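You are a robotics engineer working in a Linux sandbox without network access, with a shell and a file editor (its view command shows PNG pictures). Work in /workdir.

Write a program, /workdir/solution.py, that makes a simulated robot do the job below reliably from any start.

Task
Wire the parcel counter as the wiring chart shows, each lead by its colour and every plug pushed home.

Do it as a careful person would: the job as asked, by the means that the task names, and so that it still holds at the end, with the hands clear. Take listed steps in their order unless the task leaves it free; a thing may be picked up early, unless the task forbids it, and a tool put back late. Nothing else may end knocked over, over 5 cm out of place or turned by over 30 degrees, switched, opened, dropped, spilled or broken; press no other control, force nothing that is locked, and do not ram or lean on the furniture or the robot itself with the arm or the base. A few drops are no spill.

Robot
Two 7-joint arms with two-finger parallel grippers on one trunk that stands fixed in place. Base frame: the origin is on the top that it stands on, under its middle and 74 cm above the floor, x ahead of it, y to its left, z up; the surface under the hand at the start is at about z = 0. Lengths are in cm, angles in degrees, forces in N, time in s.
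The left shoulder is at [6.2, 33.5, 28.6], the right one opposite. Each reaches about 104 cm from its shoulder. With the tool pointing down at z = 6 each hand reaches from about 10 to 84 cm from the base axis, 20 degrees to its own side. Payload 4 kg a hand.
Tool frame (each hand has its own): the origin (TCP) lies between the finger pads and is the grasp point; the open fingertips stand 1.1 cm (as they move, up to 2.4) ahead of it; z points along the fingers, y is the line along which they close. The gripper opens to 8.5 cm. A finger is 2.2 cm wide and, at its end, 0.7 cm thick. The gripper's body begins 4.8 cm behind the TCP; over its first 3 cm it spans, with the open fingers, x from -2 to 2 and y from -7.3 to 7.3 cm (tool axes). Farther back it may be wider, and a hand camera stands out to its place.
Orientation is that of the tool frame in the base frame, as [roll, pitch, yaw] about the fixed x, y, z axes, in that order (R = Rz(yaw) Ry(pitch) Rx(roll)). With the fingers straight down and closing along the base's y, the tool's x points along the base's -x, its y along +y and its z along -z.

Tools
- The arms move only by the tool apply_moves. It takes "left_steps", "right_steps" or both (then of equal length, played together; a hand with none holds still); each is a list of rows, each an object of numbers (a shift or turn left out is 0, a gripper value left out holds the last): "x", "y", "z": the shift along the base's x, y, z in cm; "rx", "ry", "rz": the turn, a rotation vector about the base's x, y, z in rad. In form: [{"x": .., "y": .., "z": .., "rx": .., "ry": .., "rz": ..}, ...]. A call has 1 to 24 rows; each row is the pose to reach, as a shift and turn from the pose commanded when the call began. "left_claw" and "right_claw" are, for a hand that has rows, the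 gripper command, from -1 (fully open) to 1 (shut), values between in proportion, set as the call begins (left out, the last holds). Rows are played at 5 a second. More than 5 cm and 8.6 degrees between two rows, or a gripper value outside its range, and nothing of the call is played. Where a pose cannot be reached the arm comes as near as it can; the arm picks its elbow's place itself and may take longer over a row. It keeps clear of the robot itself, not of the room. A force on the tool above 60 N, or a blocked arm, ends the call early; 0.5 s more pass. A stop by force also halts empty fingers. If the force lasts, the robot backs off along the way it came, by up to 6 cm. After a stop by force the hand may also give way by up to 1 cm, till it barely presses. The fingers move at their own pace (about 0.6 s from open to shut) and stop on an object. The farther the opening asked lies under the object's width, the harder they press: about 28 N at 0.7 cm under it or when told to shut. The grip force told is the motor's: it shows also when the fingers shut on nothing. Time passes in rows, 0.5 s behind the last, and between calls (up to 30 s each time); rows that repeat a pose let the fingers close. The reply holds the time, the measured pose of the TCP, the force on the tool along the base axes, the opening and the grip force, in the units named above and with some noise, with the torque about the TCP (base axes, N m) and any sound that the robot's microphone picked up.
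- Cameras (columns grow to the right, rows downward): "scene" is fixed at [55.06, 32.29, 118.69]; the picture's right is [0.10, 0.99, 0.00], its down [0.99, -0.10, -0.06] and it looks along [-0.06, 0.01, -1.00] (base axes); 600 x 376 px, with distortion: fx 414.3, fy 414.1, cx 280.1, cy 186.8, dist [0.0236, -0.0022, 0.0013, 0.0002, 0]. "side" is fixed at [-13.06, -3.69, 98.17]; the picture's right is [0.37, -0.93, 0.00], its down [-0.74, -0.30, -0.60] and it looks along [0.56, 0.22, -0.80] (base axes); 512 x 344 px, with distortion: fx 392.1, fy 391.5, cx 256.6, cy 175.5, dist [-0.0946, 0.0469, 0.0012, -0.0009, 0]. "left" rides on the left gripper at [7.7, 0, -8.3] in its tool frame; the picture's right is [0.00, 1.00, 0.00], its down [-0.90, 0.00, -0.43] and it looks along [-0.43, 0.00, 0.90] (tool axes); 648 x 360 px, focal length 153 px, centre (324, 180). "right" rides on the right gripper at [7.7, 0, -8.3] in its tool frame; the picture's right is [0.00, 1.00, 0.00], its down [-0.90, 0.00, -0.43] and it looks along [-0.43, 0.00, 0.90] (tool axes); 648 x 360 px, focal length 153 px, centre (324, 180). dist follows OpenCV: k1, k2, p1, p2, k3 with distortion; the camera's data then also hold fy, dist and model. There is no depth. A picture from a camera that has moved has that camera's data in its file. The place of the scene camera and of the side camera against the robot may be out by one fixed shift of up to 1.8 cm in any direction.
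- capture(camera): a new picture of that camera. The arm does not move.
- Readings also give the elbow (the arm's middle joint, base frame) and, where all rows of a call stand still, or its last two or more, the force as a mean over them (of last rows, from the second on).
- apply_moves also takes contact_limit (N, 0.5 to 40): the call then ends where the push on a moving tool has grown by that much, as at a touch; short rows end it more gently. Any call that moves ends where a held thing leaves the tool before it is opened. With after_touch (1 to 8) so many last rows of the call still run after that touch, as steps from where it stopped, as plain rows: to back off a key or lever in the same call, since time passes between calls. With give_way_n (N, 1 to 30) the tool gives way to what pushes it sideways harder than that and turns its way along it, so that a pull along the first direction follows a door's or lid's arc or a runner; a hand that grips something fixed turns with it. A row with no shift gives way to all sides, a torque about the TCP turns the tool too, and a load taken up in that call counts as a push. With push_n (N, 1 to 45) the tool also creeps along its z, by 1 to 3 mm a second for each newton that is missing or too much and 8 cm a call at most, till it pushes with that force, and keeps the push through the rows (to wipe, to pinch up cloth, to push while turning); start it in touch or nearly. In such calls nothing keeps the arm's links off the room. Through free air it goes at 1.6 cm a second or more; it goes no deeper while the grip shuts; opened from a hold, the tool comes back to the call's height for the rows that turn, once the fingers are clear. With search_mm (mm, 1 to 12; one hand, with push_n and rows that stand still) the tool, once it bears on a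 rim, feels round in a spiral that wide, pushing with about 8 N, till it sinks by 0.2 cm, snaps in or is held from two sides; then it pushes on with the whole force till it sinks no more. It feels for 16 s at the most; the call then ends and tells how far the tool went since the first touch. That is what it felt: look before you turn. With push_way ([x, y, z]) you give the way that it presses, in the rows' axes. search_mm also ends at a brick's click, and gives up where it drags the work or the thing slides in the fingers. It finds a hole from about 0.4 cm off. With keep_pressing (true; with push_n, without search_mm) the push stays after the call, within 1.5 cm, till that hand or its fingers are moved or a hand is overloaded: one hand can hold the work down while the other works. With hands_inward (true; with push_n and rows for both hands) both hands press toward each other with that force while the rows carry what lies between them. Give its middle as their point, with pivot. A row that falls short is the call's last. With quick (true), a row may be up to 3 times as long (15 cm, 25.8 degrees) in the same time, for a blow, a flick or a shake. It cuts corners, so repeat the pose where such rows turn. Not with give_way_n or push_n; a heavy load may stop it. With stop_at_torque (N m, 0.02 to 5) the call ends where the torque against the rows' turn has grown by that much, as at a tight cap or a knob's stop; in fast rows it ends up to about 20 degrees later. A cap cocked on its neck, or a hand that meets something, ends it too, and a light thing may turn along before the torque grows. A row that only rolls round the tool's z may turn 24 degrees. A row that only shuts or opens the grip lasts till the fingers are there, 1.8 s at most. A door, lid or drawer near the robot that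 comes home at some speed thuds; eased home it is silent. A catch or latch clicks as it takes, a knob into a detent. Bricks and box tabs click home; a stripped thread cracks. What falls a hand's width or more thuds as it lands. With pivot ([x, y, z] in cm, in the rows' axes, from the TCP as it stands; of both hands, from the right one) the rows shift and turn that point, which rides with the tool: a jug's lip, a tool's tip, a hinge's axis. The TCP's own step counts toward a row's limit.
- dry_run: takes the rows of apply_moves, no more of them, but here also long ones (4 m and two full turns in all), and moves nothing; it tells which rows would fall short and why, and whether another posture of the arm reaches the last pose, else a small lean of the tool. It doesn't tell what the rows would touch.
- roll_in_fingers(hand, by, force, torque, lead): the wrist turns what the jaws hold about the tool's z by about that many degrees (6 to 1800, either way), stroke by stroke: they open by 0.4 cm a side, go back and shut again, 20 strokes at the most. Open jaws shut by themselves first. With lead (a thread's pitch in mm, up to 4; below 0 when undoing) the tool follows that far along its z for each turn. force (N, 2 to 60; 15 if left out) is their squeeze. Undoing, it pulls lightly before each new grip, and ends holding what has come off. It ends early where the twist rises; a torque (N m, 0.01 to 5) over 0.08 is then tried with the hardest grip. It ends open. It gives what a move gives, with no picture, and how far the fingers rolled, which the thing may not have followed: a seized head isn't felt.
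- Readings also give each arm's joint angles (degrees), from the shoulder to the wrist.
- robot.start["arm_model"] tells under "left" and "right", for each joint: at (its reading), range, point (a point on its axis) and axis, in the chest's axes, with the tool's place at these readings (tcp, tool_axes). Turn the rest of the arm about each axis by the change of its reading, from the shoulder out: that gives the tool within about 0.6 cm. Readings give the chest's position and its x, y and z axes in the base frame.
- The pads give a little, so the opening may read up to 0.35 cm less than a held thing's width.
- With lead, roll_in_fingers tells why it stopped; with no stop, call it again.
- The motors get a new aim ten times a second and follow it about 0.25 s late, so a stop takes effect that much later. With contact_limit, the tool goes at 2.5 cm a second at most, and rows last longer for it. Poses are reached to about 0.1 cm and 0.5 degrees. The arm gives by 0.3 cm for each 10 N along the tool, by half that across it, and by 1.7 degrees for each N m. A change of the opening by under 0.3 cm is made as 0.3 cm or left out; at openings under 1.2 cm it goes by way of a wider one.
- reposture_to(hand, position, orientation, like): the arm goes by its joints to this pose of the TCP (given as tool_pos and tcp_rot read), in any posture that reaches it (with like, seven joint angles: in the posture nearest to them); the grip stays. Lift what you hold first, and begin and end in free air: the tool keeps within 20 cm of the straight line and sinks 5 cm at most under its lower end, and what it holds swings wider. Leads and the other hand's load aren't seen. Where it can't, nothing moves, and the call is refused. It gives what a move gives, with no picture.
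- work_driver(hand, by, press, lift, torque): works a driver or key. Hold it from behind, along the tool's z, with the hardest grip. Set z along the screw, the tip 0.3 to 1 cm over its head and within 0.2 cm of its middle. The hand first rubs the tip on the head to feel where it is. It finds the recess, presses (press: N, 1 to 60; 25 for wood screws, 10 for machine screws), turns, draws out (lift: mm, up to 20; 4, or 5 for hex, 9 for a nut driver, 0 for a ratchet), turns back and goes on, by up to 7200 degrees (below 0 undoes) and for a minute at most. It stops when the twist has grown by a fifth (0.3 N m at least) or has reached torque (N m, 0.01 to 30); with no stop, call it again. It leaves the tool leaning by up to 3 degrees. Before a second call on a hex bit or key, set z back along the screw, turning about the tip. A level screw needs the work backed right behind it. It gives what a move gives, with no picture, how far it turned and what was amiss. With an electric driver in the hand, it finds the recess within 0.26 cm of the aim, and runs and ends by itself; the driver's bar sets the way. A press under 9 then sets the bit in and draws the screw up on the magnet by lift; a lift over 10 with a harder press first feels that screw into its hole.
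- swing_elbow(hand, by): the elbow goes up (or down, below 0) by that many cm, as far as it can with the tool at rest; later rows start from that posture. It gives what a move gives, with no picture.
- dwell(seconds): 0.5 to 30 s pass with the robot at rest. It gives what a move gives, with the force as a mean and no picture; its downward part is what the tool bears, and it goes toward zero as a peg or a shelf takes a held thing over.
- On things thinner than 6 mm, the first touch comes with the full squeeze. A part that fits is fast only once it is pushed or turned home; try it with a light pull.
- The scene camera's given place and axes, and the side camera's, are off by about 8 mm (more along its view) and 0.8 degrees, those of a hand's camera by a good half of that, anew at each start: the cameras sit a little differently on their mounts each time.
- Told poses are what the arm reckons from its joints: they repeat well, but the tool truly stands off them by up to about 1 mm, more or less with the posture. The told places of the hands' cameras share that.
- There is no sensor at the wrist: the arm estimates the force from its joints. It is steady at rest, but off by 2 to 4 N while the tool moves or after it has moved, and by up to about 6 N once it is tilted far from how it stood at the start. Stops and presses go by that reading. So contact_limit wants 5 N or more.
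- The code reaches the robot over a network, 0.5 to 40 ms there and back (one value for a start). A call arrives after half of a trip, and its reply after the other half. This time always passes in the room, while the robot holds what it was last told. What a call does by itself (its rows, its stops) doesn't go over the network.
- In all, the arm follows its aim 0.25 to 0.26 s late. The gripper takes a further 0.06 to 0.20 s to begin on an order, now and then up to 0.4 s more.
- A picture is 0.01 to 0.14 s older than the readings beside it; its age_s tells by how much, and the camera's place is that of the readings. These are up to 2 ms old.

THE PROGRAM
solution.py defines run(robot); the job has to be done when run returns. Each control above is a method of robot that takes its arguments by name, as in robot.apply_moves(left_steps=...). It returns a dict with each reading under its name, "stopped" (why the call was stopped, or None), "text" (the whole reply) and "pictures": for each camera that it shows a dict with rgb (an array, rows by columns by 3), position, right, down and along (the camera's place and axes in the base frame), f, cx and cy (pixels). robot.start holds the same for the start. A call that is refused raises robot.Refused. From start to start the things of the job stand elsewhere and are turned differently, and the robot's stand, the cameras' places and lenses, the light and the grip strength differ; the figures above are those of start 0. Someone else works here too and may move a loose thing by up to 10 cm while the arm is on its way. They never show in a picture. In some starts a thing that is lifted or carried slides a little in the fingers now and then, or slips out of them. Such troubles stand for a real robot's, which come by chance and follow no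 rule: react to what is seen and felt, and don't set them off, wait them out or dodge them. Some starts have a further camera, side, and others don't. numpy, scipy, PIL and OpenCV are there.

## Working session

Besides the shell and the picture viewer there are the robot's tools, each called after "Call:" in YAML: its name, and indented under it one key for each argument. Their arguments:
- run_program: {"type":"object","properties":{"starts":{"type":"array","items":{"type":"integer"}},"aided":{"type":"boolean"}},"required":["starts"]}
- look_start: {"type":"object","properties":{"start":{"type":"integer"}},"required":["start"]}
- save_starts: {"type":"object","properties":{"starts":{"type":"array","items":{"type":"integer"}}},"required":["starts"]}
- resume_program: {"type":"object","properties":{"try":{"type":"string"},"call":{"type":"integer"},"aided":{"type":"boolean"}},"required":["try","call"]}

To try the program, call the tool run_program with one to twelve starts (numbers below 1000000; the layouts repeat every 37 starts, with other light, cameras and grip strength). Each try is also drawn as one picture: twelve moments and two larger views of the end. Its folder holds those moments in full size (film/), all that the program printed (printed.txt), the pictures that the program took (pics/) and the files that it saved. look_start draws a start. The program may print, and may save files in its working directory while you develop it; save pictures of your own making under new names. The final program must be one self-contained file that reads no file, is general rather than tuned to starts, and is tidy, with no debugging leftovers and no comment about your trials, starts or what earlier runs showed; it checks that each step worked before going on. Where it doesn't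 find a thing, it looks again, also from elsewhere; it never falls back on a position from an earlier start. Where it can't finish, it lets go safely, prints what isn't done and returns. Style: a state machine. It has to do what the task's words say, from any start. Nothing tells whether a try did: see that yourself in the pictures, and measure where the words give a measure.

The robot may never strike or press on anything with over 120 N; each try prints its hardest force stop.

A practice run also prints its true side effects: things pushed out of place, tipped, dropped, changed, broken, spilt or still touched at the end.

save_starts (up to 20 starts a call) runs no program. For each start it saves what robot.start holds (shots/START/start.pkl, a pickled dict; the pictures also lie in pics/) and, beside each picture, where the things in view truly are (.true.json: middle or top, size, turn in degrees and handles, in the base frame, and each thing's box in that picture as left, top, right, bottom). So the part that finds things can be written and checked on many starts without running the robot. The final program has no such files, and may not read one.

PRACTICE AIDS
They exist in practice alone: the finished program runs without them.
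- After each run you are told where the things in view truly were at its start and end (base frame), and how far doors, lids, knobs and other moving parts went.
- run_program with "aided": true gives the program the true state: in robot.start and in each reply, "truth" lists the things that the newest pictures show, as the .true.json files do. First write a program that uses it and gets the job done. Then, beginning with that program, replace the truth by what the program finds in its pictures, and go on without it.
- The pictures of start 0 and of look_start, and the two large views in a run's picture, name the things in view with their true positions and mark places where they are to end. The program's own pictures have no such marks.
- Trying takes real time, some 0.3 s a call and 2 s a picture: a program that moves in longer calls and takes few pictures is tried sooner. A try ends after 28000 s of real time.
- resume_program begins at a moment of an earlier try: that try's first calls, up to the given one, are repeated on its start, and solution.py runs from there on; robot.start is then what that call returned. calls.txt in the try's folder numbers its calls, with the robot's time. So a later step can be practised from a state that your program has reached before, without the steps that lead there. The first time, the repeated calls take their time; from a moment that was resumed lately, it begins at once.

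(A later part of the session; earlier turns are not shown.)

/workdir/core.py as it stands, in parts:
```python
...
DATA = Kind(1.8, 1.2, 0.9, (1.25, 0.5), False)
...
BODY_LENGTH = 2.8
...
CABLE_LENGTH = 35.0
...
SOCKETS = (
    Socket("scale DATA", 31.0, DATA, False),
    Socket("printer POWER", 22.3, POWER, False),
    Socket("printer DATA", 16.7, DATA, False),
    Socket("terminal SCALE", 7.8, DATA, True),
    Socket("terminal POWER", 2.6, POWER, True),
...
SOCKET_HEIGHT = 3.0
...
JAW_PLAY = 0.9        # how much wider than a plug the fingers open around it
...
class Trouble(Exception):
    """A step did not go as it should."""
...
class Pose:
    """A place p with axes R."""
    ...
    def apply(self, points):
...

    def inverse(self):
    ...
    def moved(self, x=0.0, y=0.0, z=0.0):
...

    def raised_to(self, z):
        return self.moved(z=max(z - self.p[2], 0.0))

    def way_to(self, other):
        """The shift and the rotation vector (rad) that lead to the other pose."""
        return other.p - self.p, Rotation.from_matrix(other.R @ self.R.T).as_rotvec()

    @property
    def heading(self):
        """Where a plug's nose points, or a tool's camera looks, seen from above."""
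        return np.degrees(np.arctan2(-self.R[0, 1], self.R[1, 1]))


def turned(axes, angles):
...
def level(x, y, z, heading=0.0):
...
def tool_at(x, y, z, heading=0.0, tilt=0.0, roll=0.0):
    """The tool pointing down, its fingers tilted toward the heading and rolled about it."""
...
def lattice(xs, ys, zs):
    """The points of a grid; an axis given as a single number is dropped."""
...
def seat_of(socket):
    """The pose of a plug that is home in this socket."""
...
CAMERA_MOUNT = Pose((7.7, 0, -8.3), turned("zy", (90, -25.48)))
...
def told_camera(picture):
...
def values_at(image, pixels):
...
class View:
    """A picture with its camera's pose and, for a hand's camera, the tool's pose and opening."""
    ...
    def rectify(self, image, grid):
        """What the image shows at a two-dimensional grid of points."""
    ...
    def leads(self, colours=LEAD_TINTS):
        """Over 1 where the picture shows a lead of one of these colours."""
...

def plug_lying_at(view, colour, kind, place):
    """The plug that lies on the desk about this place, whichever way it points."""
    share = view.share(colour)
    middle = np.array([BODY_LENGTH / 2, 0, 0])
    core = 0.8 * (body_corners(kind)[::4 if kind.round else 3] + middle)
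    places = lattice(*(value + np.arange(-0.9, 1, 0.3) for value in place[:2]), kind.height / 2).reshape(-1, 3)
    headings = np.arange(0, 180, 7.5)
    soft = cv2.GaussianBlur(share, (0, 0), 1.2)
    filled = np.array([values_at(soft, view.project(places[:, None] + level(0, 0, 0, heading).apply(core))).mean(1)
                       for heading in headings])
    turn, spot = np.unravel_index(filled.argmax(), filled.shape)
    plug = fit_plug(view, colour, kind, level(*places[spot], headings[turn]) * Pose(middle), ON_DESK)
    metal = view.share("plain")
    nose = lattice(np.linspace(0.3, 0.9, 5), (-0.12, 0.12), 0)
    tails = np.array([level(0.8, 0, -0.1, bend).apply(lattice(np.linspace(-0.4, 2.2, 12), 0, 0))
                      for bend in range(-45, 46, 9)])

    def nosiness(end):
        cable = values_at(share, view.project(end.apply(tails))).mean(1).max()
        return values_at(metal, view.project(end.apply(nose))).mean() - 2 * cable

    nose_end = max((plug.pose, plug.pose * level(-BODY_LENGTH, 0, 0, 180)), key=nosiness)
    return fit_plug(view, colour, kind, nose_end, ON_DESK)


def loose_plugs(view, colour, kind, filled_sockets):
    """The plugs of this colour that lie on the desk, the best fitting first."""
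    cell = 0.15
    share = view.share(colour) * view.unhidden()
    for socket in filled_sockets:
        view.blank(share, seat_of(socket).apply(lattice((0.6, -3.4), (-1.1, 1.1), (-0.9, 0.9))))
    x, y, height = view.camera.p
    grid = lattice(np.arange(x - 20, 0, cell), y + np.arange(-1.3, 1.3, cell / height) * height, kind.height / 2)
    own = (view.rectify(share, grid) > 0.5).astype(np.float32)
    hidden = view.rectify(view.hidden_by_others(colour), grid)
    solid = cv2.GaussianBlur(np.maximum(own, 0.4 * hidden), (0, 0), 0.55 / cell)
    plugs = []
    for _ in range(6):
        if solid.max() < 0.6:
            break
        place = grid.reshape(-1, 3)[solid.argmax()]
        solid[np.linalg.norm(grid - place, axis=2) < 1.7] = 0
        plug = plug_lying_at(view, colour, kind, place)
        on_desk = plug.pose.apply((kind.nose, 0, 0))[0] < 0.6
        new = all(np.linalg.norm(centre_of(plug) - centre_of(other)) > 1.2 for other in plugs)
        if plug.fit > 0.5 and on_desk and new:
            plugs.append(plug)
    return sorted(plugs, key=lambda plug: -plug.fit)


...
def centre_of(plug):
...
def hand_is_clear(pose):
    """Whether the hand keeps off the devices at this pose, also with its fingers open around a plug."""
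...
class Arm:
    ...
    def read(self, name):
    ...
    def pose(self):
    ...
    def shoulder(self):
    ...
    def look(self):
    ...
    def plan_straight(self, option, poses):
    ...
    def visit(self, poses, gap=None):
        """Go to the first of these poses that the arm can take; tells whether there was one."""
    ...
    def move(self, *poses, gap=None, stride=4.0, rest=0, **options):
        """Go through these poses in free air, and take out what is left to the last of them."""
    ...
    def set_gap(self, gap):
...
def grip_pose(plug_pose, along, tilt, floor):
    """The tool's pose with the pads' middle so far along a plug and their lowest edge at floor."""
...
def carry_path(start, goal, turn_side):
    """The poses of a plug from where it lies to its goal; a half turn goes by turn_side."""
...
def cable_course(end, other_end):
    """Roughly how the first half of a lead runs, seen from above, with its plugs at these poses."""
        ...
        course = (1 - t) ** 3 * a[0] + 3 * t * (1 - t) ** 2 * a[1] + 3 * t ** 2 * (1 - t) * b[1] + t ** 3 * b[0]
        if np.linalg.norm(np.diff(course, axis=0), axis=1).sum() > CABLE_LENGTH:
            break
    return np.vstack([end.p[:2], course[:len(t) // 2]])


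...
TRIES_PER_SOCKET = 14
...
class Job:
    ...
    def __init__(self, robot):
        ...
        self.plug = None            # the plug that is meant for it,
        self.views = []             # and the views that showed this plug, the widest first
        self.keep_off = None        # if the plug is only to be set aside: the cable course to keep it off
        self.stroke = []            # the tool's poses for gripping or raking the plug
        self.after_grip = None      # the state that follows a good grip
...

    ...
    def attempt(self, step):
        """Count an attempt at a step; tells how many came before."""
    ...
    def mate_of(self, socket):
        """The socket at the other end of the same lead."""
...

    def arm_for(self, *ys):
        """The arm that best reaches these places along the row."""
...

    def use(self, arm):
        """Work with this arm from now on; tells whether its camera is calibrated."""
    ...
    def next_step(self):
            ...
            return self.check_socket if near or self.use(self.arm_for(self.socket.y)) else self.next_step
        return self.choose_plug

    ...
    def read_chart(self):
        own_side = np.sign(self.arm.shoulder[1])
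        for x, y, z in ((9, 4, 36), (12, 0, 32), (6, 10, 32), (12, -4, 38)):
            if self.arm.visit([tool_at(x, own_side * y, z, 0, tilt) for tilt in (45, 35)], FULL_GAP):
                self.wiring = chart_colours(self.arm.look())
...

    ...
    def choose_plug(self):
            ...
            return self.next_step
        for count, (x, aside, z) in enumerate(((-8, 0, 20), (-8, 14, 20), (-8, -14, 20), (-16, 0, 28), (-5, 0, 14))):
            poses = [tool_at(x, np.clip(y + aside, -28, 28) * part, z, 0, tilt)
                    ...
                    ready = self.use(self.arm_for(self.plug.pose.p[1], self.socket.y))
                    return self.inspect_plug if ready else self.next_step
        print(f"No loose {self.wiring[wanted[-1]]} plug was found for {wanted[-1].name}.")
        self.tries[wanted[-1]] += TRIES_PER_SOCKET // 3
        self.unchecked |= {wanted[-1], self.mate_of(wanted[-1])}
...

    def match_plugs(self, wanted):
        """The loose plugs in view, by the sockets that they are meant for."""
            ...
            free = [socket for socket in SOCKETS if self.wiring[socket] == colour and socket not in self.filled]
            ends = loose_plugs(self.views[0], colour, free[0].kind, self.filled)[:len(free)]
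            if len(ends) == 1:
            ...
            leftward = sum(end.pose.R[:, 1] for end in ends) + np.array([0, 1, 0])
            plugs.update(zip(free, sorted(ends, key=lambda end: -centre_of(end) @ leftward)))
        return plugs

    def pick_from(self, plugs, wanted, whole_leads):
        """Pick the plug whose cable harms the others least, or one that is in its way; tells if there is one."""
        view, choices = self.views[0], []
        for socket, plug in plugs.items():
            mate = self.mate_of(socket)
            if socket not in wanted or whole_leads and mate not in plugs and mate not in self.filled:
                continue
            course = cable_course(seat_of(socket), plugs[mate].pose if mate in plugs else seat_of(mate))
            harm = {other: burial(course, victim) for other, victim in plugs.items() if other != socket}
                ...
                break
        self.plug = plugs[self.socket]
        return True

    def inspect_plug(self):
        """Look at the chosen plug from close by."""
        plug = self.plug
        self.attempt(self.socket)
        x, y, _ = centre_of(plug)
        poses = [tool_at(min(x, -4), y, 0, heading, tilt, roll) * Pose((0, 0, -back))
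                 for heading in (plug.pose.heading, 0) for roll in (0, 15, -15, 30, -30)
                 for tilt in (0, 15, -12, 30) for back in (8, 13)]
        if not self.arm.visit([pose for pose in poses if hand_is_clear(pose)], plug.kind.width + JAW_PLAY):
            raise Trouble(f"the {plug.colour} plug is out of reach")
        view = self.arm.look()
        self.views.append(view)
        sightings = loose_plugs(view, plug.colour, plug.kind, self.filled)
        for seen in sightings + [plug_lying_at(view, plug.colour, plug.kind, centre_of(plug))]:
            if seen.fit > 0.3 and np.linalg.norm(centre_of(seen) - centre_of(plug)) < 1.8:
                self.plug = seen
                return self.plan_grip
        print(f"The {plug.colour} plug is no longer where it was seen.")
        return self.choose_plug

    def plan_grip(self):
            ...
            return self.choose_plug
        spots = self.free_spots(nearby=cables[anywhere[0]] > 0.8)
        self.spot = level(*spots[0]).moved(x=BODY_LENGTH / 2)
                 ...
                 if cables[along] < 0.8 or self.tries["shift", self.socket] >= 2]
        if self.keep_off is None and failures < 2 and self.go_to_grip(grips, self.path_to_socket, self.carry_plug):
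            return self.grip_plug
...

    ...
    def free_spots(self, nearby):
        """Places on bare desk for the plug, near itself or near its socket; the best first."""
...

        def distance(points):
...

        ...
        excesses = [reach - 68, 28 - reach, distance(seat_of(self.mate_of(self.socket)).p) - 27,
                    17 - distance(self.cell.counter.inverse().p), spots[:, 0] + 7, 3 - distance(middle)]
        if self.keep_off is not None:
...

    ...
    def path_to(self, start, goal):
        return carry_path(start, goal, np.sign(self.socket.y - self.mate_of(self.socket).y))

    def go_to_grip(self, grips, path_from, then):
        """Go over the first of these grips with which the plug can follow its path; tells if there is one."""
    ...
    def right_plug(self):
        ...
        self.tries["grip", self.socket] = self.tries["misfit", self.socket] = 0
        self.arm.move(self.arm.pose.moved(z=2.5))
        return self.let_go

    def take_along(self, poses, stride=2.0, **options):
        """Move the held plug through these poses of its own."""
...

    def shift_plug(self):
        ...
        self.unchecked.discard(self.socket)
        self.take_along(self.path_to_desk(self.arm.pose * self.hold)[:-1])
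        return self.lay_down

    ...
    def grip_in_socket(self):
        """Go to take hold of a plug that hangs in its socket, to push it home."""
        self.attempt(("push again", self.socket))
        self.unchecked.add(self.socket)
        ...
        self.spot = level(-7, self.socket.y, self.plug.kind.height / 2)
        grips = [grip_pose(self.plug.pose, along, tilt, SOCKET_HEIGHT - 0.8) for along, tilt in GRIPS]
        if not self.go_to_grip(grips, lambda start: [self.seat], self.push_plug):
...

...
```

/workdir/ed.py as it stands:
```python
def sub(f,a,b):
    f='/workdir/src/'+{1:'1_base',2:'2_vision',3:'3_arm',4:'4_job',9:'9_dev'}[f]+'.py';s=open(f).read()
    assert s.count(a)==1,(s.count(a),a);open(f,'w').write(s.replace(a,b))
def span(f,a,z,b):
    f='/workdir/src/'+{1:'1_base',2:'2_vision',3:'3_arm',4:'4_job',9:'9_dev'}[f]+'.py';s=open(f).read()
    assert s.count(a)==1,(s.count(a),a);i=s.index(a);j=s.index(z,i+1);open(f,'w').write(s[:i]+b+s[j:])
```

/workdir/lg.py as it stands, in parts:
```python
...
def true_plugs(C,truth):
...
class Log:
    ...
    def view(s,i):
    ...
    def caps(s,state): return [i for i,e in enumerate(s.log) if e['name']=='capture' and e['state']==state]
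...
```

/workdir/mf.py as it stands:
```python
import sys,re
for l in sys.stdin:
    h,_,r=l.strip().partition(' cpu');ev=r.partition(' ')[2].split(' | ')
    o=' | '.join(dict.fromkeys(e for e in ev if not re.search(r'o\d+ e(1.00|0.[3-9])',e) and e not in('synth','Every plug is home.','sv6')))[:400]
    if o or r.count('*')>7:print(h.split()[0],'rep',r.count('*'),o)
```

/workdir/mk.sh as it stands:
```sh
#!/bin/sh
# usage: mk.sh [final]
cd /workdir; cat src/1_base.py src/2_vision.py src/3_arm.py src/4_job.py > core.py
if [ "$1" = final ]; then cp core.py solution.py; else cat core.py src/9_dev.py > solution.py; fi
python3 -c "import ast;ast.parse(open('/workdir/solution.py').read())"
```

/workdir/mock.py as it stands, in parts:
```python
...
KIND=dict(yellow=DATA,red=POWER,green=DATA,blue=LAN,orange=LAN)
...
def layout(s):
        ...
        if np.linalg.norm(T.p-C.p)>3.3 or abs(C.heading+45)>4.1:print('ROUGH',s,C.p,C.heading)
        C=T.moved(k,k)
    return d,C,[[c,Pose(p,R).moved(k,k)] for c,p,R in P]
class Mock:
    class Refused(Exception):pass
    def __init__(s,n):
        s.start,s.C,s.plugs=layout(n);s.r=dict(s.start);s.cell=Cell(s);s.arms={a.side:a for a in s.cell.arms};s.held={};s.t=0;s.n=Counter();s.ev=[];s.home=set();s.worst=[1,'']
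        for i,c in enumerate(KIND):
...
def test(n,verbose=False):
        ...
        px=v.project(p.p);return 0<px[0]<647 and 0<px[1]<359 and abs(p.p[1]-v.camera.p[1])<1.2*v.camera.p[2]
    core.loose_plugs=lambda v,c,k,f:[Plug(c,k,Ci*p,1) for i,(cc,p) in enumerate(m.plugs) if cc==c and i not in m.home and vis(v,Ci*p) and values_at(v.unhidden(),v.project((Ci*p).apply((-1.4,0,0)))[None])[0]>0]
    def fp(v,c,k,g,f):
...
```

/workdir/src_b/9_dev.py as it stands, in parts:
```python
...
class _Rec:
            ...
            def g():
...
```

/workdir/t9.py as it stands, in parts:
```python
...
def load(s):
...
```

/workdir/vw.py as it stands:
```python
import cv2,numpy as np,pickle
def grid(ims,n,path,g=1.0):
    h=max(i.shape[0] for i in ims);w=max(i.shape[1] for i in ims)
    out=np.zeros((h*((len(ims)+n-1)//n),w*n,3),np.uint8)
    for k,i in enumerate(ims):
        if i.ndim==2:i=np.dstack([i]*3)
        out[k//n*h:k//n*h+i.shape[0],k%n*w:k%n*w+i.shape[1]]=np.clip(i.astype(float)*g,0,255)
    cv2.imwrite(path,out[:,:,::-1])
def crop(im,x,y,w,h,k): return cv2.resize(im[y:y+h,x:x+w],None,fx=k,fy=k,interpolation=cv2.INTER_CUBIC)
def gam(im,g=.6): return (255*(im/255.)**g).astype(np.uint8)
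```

View /workdir/v/a.png

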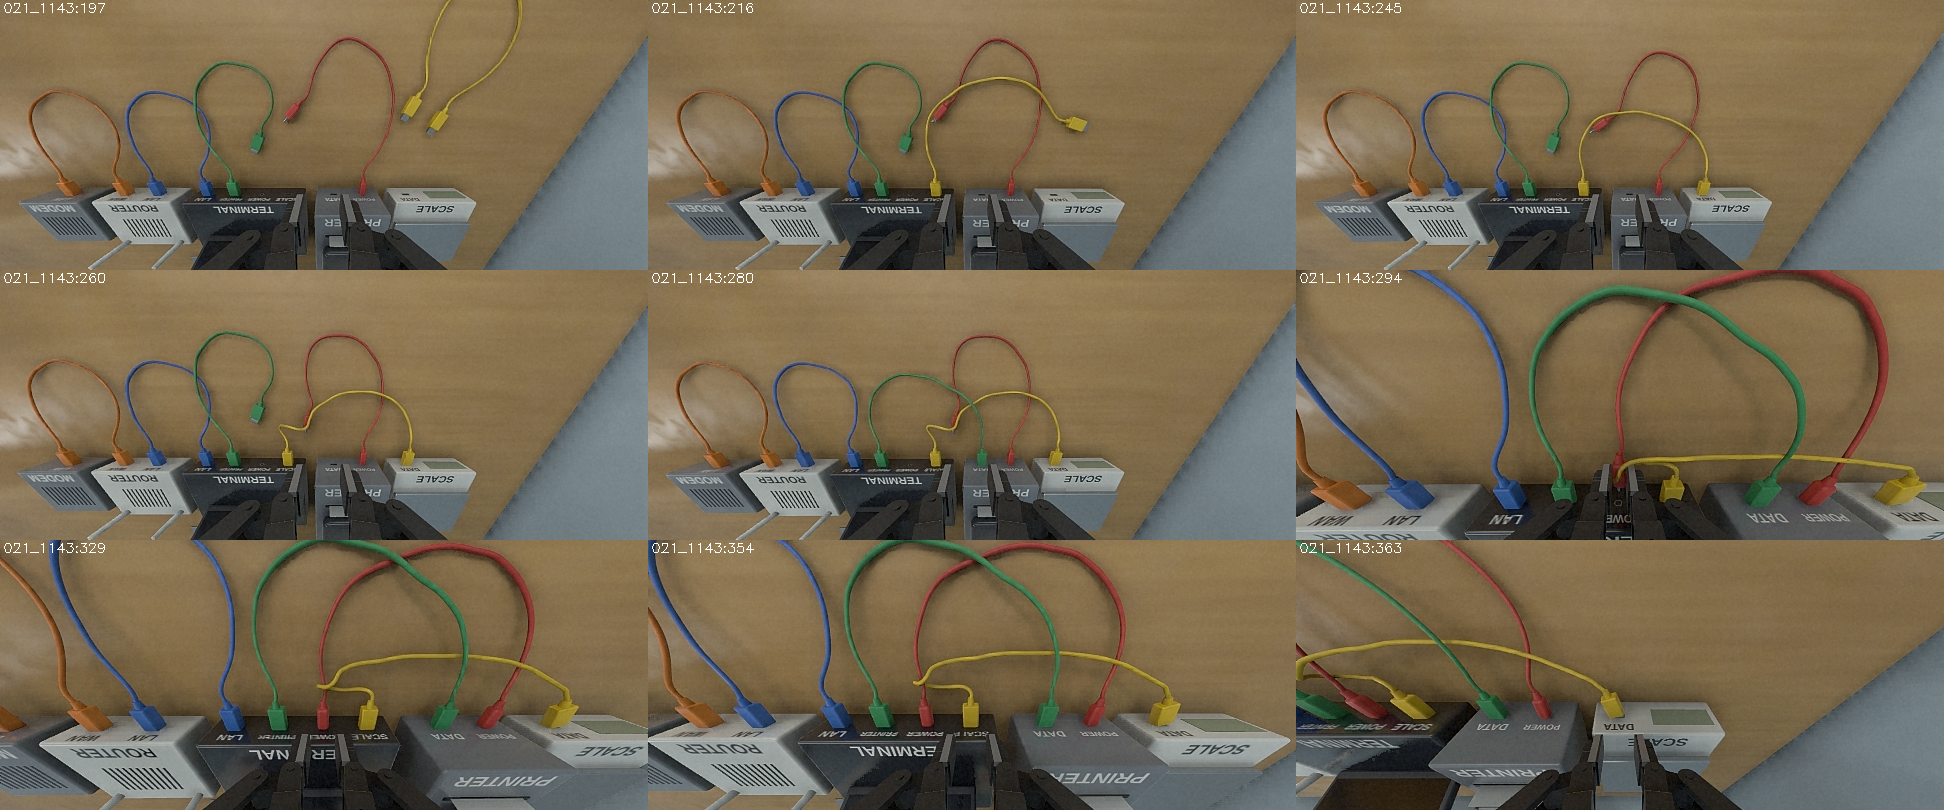

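```bash
cd /workdir && cat > t42.py <<'E'
from lg import *
import core
R={}
for d in sorted(glob.glob('runs/01[5-9]_*')+glob.glob('runs/021_*')):
    try:L=Log(d[5:].replace('_start','_'))
    except Exception as e:continue
    c=L.caps('choose_plug')
    for a,b in zip(c,c[1:]):
        new=set(L.log[b]['job']['filled'])-set(L.log[a]['job']['filled'])
        if len(new)!=1:continue
        n=new.pop();col=WIRING[n];m=[k for k in range(10) if WIRING[k]==col and k!=n][0]
        if n>5 or m in L.log[a]['job']['filled'] or not L.log[b].get('pic'):continue
        C=Pose(*L.log[a]['job']['counter']);T=[p for p in true_plugs(C,L.log[a]['reply'].get('truth')) if p.colour==col]
        if len(T)!=2:continue
        T.sort(key=lambda p:-p.pose.p[1]);mate=T[0] if m<n else T[1]
        v=L.view(b);g=lattice(np.arange(-30,0,.2),np.arange(-20,45,.2),1.2)
        D=cv2.distanceTransform((v.rectify(v.leads([col]),g)<1).astype(np.uint8),cv2.DIST_L2,5)*.2
        row=[]
        for ln in (35,38,41,44,47):
            core.CABLE_LENGTH=ln;P=cable_course(seat_of(SOCKETS[n]),mate.pose)[1:]
            s=np.r_[0,np.cumsum(np.linalg.norm(np.diff(P,axis=0),axis=1))];P=P[(s>4)&(s<15)]
            row.append(values_at(D,((P-g[0,0,:2])/.2)[:,::-1]).mean())
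        R.setdefault(n,[]).append(row+[np.linalg.norm(mate.pose.apply((-3.6,0,0))[:2]-(-3.6,SOCKETS[n].y))])
for n in sorted(R):print(n,len(R[n]),np.mean(R[n],0),np.percentile(R[n],85,axis=0))
A=np.vstack(list(R.values()))
for lo,hi in((0,12),(12,18),(18,24),(24,28),(28,50)):
    k=(A[:,-1]>lo)&(A[:,-1]<=hi);print(lo,hi,k.sum(),A[k].mean(0))
E
python3 t42.py
```

```text
0 5 [2.85 2.85 2.79 2.77 2.81 9.65] [ 3.43  3.47  3.4   3.4   3.49 12.82]
1 11 [ 2.68  2.57  2.52  2.49  2.46 13.74] [ 3.43  3.3   3.25  3.2   3.12 17.01]
2 2 [ 3.41  3.41  3.26  3.38  3.47 23.93] [ 3.45  3.66  3.8   4.16  4.37 25.25]
3 27 [ 3.71  2.89  2.29  1.9   1.58 27.96] [ 4.66  3.98  3.17  2.8   2.25 30.67]
4 21 [ 2.15  1.83  1.69  1.67  1.65 18.19] [ 3.45  3.2   3.11  3.05  2.86 22.  ]
5 30 [ 2.35  2.22  2.14  2.08  2.07 12.08] [ 3.15  3.04  2.92  2.87  2.83 14.5 ]
0 12 24 [2.59 2.53 2.46 2.42 2.43 9.18]
12 18 29 [ 2.07  1.92  1.85  1.8   1.76 14.66]
18 24 15 [ 2.5   2.13  1.9   1.88  1.86 21.17]
24 28 14 [ 3.28  2.72  2.33  2.15  1.99 25.88]
28 50 14 [ 4.3   3.28  2.54  2.03  1.6  30.07]
```

```bash
cd /workdir && sed -i 's/(35,38,41,44,47)/(35,44,47,51,56)/; s/(s>4)&(s<15)/(s>4)/' t42.py; python3 t42.py; cat t22.py
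```

```text
0 5 [2.12 3.14 3.46 3.14 2.66 9.65] [ 2.52  3.68  4.35  4.07  3.38 12.82]
1 11 [ 2.19  3.24  3.39  2.98  2.34 13.74] [ 2.44  3.69  4.25  4.5   2.91 17.01]
2 2 [ 2.57  3.3   3.9   3.94  3.48 23.93] [ 2.74  3.96  4.63  5.09  4.56 25.25]
3 27 [ 3.43  2.09  2.55  3.52  3.95 27.96] [ 4.39  2.41  3.1   4.75  4.86 30.67]
4 21 [ 1.8   2.79  3.36  3.63  3.59 18.19] [ 2.48  3.23  3.9   4.23  5.77 22.  ]
5 30 [ 1.82  3.17  3.51  3.12  2.48 12.08] [ 2.27  3.65  4.38  3.95  3.17 14.5 ]
0 12 24 [1.92 3.3  3.56 3.   2.4  9.18]
12 18 29 [ 1.74  3.05  3.5   3.34  2.8  14.66]
18 24 15 [ 1.99  2.53  3.08  3.65  3.41 21.17]
24 28 14 [ 2.95  2.53  3.07  3.85  4.31 25.88]
28 50 14 [ 4.09  1.95  2.22  3.13  3.73 30.07]
from lg import *
# t22.py RUN a b : truth of the plug nearest to the tool
L=Log(sys.argv[1]);a,b=int(sys.argv[2]),int(sys.argv[3])
C=Pose(*L.log[-1]['job']['counter'])
for e in L.log[a:b]:
    if e['name']=='dry_run':continue
    j=e['job'];i=e['i'];t=L.tool(i)
    T=[p for p in true_plugs(C,e.get('reply',{}).get('truth')) if p.colour==WIRING[j['socket']]]
    p=T and min(T,key=lambda p:np.linalg.norm(p.pose.p-t.p))
    print(i,e['state'],e['name'][:4],p and (p.pose.p,round(p.pose.heading),p.fit))
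```

```bash
cd /workdir && cat > e1.py <<'E'
from ed import *
# course
sub(4,'''        if np.linalg.norm(np.diff(course, axis=0), axis=1).sum() > CABLE_LENGTH:
            break''','''        length = max(CABLE_LENGTH, np.linalg.norm(a[0] - b[0]) + 13)    # a far, loose end gets dragged nearer
        if np.linalg.norm(np.diff(course, axis=0), axis=1).sum() > length:
            break''')
sub(4,'key=lambda end: -centre_of(end) @ leftward','key=lambda end: -end.pose.apply((-8, 0, 0)) @ leftward')
# own side
sub(4,'''        self.views = []             # and the views''','''        self.other_end = None       # the pose of the other plug of its lead,
        self.views = []             # and the views''')
sub(4,'''        view, choices = self.views[0], []
        for socket, plug in plugs.items():''','''        view, choices = self.views[0], []
        ends = {socket: plugs[socket].pose if socket in plugs else seat_of(socket) for socket in SOCKETS}
        for socket, plug in plugs.items():''')
sub(4,'plugs[mate].pose if mate in plugs else seat_of(mate))','ends[mate])')
sub(4,'''        self.plug = plugs[self.socket]
''','''        self.plug, self.other_end = plugs[self.socket], ends[self.mate_of(self.socket)]
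''')
sub(4,'''spots[:, 0] + 7, 3 - distance(middle)]''','''spots[:, 0] + 7, 3 - distance(middle),
                    3.5 - self.own_side * (spots[:, 1] - self.other_end.p[1])]''')
sub(4,'''    def arm_for(self, *ys):''','''    @property
    def own_side(self):
        """1 if the socket in work takes the left end of its lead, and -1 if it takes the right one."""
        return np.sign(self.socket.y - self.mate_of(self.socket).y)

    def arm_for(self, *ys):''')
sub(4,'''        own_side = np.sign(self.arm.shoulder[1])''','''        arm_side = np.sign(self.arm.shoulder[1])''')
sub(4,'tool_at(x, own_side * y, z, 0, tilt)','tool_at(x, arm_side * y, z, 0, tilt)')
# back out
sub(4,'''        return carry_path(start, goal, np.sign(self.socket.y - self.mate_of(self.socket).y))''','''        if not self.nose_caught:
            return carry_path(start, goal, self.own_side)
        backed_out = start * Pose((-3.5, 0, 0.3))
        return [backed_out] + carry_path(backed_out, goal, self.own_side)''')
sub(4,'''        self.stroke = [] ''','''        self.nose_caught = False    # whether its nose would hook a cable if it were lifted where it lies
        self.stroke = [] ''')
sub(4,'''        spots = self.free_spots(nearby''','''        self.nose_caught = cables[0.0] > 0
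        spots = self.free_spots(nearby''')
sub(4,'''        if self.keep_off is None and failures < 2 and self.go_to_grip(grips, self.path_to_socket, self.carry_plug):''',
'''        ready = self.keep_off is None and plug.kind == self.socket.kind and failures < 2
        if ready and self.go_to_grip(grips, self.path_to_socket, self.carry_plug):''')
# on its side
sub(2,'''def plug_lying_at(view, colour, kind, place):
    """The plug that lies on the desk about this place, whichever way it points."""''','''def plug_resting_at(view, colour, kind, place):
    """The plug that rests level on the desk about this place, whichever way it points."""''')
sub(2,'''def loose_plugs(view, colour, kind, filled_sockets):''','''def plug_lying_at(view, colour, kind, place):
    """The plug about this place; if it lies on its side, its kind has width and height swapped."""
    flat = plug_resting_at(view, colour, kind, place)
    if flat.fit > 0.7 or kind.width < kind.height + 0.4:
        return flat
    on_its_side = plug_resting_at(view, colour, kind._replace(width=kind.height, height=kind.width), place)
    return on_its_side if on_its_side.fit > flat.fit + 0.2 else flat


def loose_plugs(view, colour, kind, filled_sockets, least_fit=0.5):''')
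sub(2,'if plug.fit > 0.5 and on_desk and new','if plug.fit > least_fit and on_desk and new')
span(4,'    def inspect_plug(self):','        print(f"The {plug.colour} plug is no longer','''    def inspect_plug(self):
        """Look at the chosen plug from close by."""
        plug, kind = self.plug, self.socket.kind
        self.attempt(self.socket)
        x, y, _ = centre_of(plug)
        poses = [tool_at(min(x, -4), y, 0, heading, tilt, roll) * Pose((0, 0, -back))
                 for heading in (plug.pose.heading, 0) for roll in (0, 15, -15, 30, -30)
                 for tilt in (0, 15, -12, 30) for back in (8, 13)]
        if not self.arm.visit([pose for pose in poses if hand_is_clear(pose)], kind.width + JAW_PLAY):
            raise Trouble(f"the {plug.colour} plug is out of reach")
        view = self.arm.look()
        self.views.append(view)
        sightings = loose_plugs(view, plug.colour, kind, self.filled)
        for seen in sightings + [plug_lying_at(view, plug.colour, kind, centre_of(plug))]:
            if seen.fit > 0.3 and np.linalg.norm(centre_of(seen) - centre_of(plug)) < 1.8:
                self.plug = seen
                return self.plan_grip
''')
span(4,'        self.arm.move(self.arm.pose.moved(z=2.5))','    def take_along(','''        plug = self.arm.pose * self.hold
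        self.take_along([plug.moved(z=3 - plug.p[2])])
        roll = (0, 40, -40)[self.attempt(("right", self.socket)) % 3]
        tipped = self.arm.pose * self.hold * Pose(R=turned("x", roll)) * self.hold.inverse()
        if roll and hand_is_clear(tipped) and self.arm.plan_straight(0, [tipped]).ease > 0.1:
            self.arm.move(tipped)
        return self.let_go

''')
sub(4,'''self.hold)[:-1])
        return self.lay_down''','''self.hold)[:-1])
        return self.lay_down if self.plug.kind == self.socket.kind else self.right_plug''')
# search
span(4,'        for count, (x, aside, z) in enumerate(','        print(f"No loose','''        scatter = min(3 * self.tries["search", wanted[-1]], 6)
        for count, place in enumerate(((-8, 0, 20), (-8, 14, 20), (-8, -14, 20), (-16, 0, 28), (-5, 0, 14))):
            x, aside, z = place + scatter * self.arm.chance.uniform((-2, -1, 0), (0, 1, 0))
            poses = [tool_at(x, np.clip(y + aside, -28, 28) * part, z, 0, tilt)
                     for part in (1, 0.7, 0.4) for tilt in (0, 15)]
            if self.arm.visit(poses, 3):
                self.views = [self.arm.look()]
                plugs = self.match_plugs(wanted, 0.3 if scatter else 0.5)
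                if self.pick_from(plugs, wanted, whole_leads=count < 3):
                    ready = self.use(self.arm_for(self.plug.pose.p[1], self.socket.y))
                    return self.inspect_plug if ready else self.next_step
''')
sub(4,'self.tries[wanted[-1]] += TRIES_PER_SOCKET // 3','self.tries[wanted[-1]] += 1 + self.attempt(("search", wanted[-1]))')
sub(4,'def match_plugs(self, wanted):','def match_plugs(self, wanted, least_fit):')
sub(4,'free[0].kind, self.filled)[:len(free)]','free[0].kind, self.filled, least_fit)[:len(free)]')
# skew
sub(4,'''to push it home."""
        self.attempt(("push again"''','''to straighten it and push it home."""
        self.attempt(("push again"''')
sub(4,'''        grips = [grip_pose(self.plug.pose, along, tilt, SOCKET_HEIGHT - 0.8)''','''        tail_aside = abs(self.plug.pose.apply((-BODY_LENGTH, 0, 0))[1] - self.socket.y)
        self.arm.set_gap(self.plug.kind.width + JAW_PLAY + min(2 * tail_aside, 2.4))
        self.plug = self.plug._replace(pose=self.seat.moved(x=self.plug.pose.p[0]))
        grips = [grip_pose(self.plug.pose, along, tilt, SOCKET_HEIGHT - 0.8)''')
s=open('mock.py').read().replace('lambda v,c,k,f:[Plug','lambda v,c,k,f,lf=0:[Plug');open('mock.py','w').write(s)
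E
python3 e1.py; ./mk.sh; python3 - <<'E'
from PIL import Image
import json,numpy as np
from core import *
C=level(58.3,28,0,-45).inverse()
for i,k in enumerate((207,308,321,341,344,347,350,353,418,421)):
    f=f'runs/020_start1113/pics/{k}_left.';im=Image.open(f+'png').convert('RGB')
    j=json.load(open(f+'json'));j['rgb']=np.array(im);c=C*told_camera(j);v=View(j,c,c*CAMERA_MOUNT.inverse(),3)
    print(k,[(centre_of(q).round(1),round(q.pose.heading),q.pose.apply((-8,0,0)).round(1)[1],q.kind.width,round(q.fit,2)) for q in loose_plugs(v,'green',DATA,[s for s in SOCKETS if s.name!='printer DATA'],.3)])
E
cat > t43.py <<'E'
from lg import *
# false "on its side" and false low-fit sightings
n=0;side=[];low=[]
for d in sorted(glob.glob('runs/%s_*'%sys.argv[1])):
    L=Log(d[5:].replace('_start','_'))
    for i in L.caps('inspect_plug')+L.caps('choose_plug'):
        v=L.view(i);j=L.log[i]['job']
        for col in KIND:
            if sum(WIRING[k]==col for k in j['filled'])==2:continue
            if L.log[i]['state']=='inspect_plug' and col!=WIRING[j['socket']]:continue
            for p in loose_plugs(v,col,KIND[col],[SOCKETS[k] for k in j['filled']],.3):
                n+=1;e=min([np.linalg.norm(centre_of(p)-centre_of(t)) for t in v.truth if t.colour==col]+[99])
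                if p.kind!=KIND[col]:side.append((d[5:],i,L.log[i]['state'][:3],round(float(p.fit),2),round(float(e),1)))
                if p.fit<=.5:low.append(round(float(e),1))
print(n,side,low)
E
python3 t43.py 019
```

```text
207 [(array([-10.5,  -0.8,   0.6]), -11, np.float64(0.5), 1.8, np.float64(0.88)), (array([-12.5,   3.1,   0.6]), 15, np.float64(1.3), 1.8, np.float64(0.87))]
308 [(array([-9.6,  2.2,  0.6]), 74, np.float64(-4.1), 1.8, np.float64(0.86))]
321 [(array([-22.3,   8.5,   0.9]), 101, np.float64(2.0), 1.2, np.float64(0.75))]
341 [(array([-22.3,   8.5,   0.9]), 99, np.float64(2.0), 1.2, np.float64(0.72))]
344 [(array([-22.3,   8.7,   0.9]), 101, np.float64(2.3), 1.2, np.float64(0.71))]
347 [(array([-22.4,   8.4,   0.9]), 107, np.float64(2.1), 1.2, np.float64(0.86))]
350 [(array([-22.4,   8.6,   0.9]), 102, np.float64(2.1), 1.2, np.float64(1.0))]
353 []
418 [(array([-22.4,   8.5,   0.9]), 95, np.float64(1.9), 1.2, np.float64(0.67))]
421 [(array([-22. ,   8.3,   0.9]), 102, np.float64(1.8), 1.2, np.float64(0.93))]
587 [] [5.0, 6.4, 4.1, 6.3, 8.4, 5.4, 7.3, 3.9, 0.5, 0.9, 1.1, 8.2, 1.6, 1.0]
```

```bash
cd /workdir && python3 - <<'E'
from ed import *
sub(4,'key=lambda end: -end.pose.apply((-8, 0, 0)) @ leftward','key=lambda end: -centre_of(end) @ leftward')
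E
./mk.sh; ls shots | sort -n > all.txt; (timeout 560 python3 mock.py $(awk 'NR%2' all.txt) > m1.txt & timeout 560 python3 mock.py $(awk 'NR%2==0' all.txt) > m2.txt; wait); cat m1.txt m2.txt | grep -v ROUGH| python3 mf.py; grep ROUGH m1.txt m2.txt; wc -l all.txt m1.txt m2.txt
```

```text
2 rep 4 sv5
4 rep 3 sv5
12 rep 3 sv5
16 rep 2 sv5
18 rep 7 raked
20 rep 3 sv5 | L:go_ove0 o5 e0.09
26 rep 3 sv5
28 rep 7 sv5
30 rep 6 sv5 | L:go_ove0 o1 e0.16
32 rep 4 sv5
34 rep 5 L:go_ove0 o3 e0.11
36 rep 3 raked | grip_plug: the yellow plug sits badly in the fingers (opening 1.3 cm)
2002 rep 3 sv5
2010 rep 3 sv5
2014 rep 5 sv5
2016 rep 7 raked
2018 rep 1 sv5 | L:go_ove0 o5 e0.15
2024 rep 3 sv5
2026 rep 6 sv5
2028 rep 5 sv5 | L:go_ove0 o1 e0.17
2030 rep 4 sv5
2032 rep 5 L:go_ove0 o3 e0.13
2034 rep 3 plan_grip: no way was found to take the yellow plug | plan_grip: no way was found to take the ye
2036 rep 4 sv5
2038 rep 3 sv5
2040 rep 12 
2042 rep 3 sv5
2044 rep 1 sv5
2046 rep 4 sv5
2050 rep 3 raked
2054 rep 1 sv5 | raked
2058 rep 7 sv5 | raked
2060 rep 3 sv5
2062 rep 2 sv5
2064 rep 3 sv5 | L:go_ove9 o6 e0.23*
2066 rep 2 sv5
2068 rep 1 sv5 | raked
2070 rep 3 sv5 | L:go_ove0 o1 e0.24
2074 rep 6 sv5
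1 rep 3 sv5
3 rep 3 sv5
5 rep 10 
7 rep 3 sv5
9 rep 1 sv5
11 rep 3 sv5
19 rep 4 sv5 | raked
23 rep 7 sv5 | raked
25 rep 1 sv5
27 rep 1 sv5
29 rep 5 sv5
31 rep 5 sv5
33 rep 5 sv5 | raked
35 rep 2 sv5 | L:go_ove0 o1 e0.26
1128 rep 4 raked
2001 rep 4 sv5
2003 rep 15 
2005 rep 4 sv5
2007 rep 3 sv5
2009 rep 6 sv5
2011 rep 8 
2017 rep 1 sv5 | raked
2021 rep 8 sv5 | raked
2023 rep 1 sv5
2025 rep 3 sv5
2027 rep 5 sv5 | L:go_ove9 o6 e0.22*
2029 rep 3 sv5
2031 rep 7 sv5 | raked
2033 rep 6 sv5 | L:go_ove0 o1 e0.15
2037 rep 6 sv5
2039 rep 3 sv5
2047 rep 3 sv5
2051 rep 3 sv5
2053 rep 5 raked
2055 rep 2 sv5 | L:go_ove0 o5 e0.13
2061 rep 1 sv5
2063 rep 4 sv5
2065 rep 5 sv5 | L:go_ove0 o1 e0.16
2067 rep 4 sv5
2069 rep 5 L:go_ove0 o3 e0.12
2071 rep 5 raked | grip_plug: the yellow plug sits badly in the fingers (opening 1.3 cm)
2073 rep 3 sv5
2077 rep 9 
2090 rep 4 raked
  117 all.txt
   59 m1.txt
   58 m2.txt
  234 total
```

```bash
cd /workdir && python3 - <<'E'
s=open('mock.py').read()
s=s.replace('''        C=T.moved(k,k)
''','''        C=T.moved(k,k)
    else:
        T=level(41.4,0.9 if C.p[1]>-9 else -19.1,0,0)
        if np.linalg.norm(T.p-C.p)>2:print('ROUGH',s,C.p,C.heading)
        C=T
''');open('mock.py','w').write(s)
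E
python3 mock.py 2034 36 2071 15 2013 2050 | cut -c1-500
```

```text
2034 [41.  1.] 0 {'dry': 82, 'move': 154, 'pic': 85, 'rep': 16} t320 cpu8 sv6 | R:inspec9 o0 e1.00* | R:go_ove9 o3 e0.96* | R:go_ove6 o0 e1.00* | R:go_ove8 o6 e1.00* | L:go_ove0 o3 e0.90 | Every plug is home.
36 [41.  1.] 0 {'dry': 80, 'move': 153, 'pic': 85, 'rep': 5} t293 cpu5 sv6 | R:go_ove9 o3 e1.00* | R:go_ove6 o3 e0.66 | R:go_ove7 o0 e1.00* | R:go_ove8 o6 e1.00 | L:go_ove1 o2 e0.77 | L:go_ove0 o3 e0.95* | Every plug is home.
2071 [41.  1.] 0 {'dry': 72, 'move': 154, 'rep': 10, 'pic': 85} t304 cpu6 L:park o2 e1.00* | sv6 | R:go_ove9 o3 e0.99* | R:go_ove6 o0 e1.00* | R:go_ove8 o6 e1.00 | L:calibr8 o0 e1.00* | L:go_ove1 o2 e0.89 | L:go_ove0 o3 e0.87 | Every plug is home.
15 [41.  1.] 0 {'dry': 80, 'move': 172, 'pic': 89, 'rep': 4} t326 cpu7 sv6 | R:go_ove8 o2 e0.79 | R:go_ove9 o2 e0.74* | R:go_ove7 o1 e1.00 | L:go_ove3 o2 e1.00 | L:go_ove0 o2 e0.83 | L:go_ove0 o3 e1.00 | R:check_7 o0 e1.00* | Every plug is home.
2013 [41.  1.] 0 {'dry': 70, 'move': 171, 'pic': 89, 'rep': 2} t319 cpu4 sv6 | R:go_ove8 o0 e0.75* | R:go_ove9 o3 e1.00 | L:go_ove3 o2 e1.00 | L:go_ove0 o2 e0.85 | L:go_ove0 o3 e1.00 | Every plug is home.
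2050 [41.  1.] 0 {'dry': 73, 'move': 171, 'pic': 89, 'rep': 2} t320 cpu6 sv6 | R:go_ove8 o0 e0.76* | R:go_ove9 o3 e1.00 | L:go_ove3 o2 e1.00 | L:go_ove0 o2 e0.81 | L:go_ove0 o2 e0.60 | Every plug is home.
```

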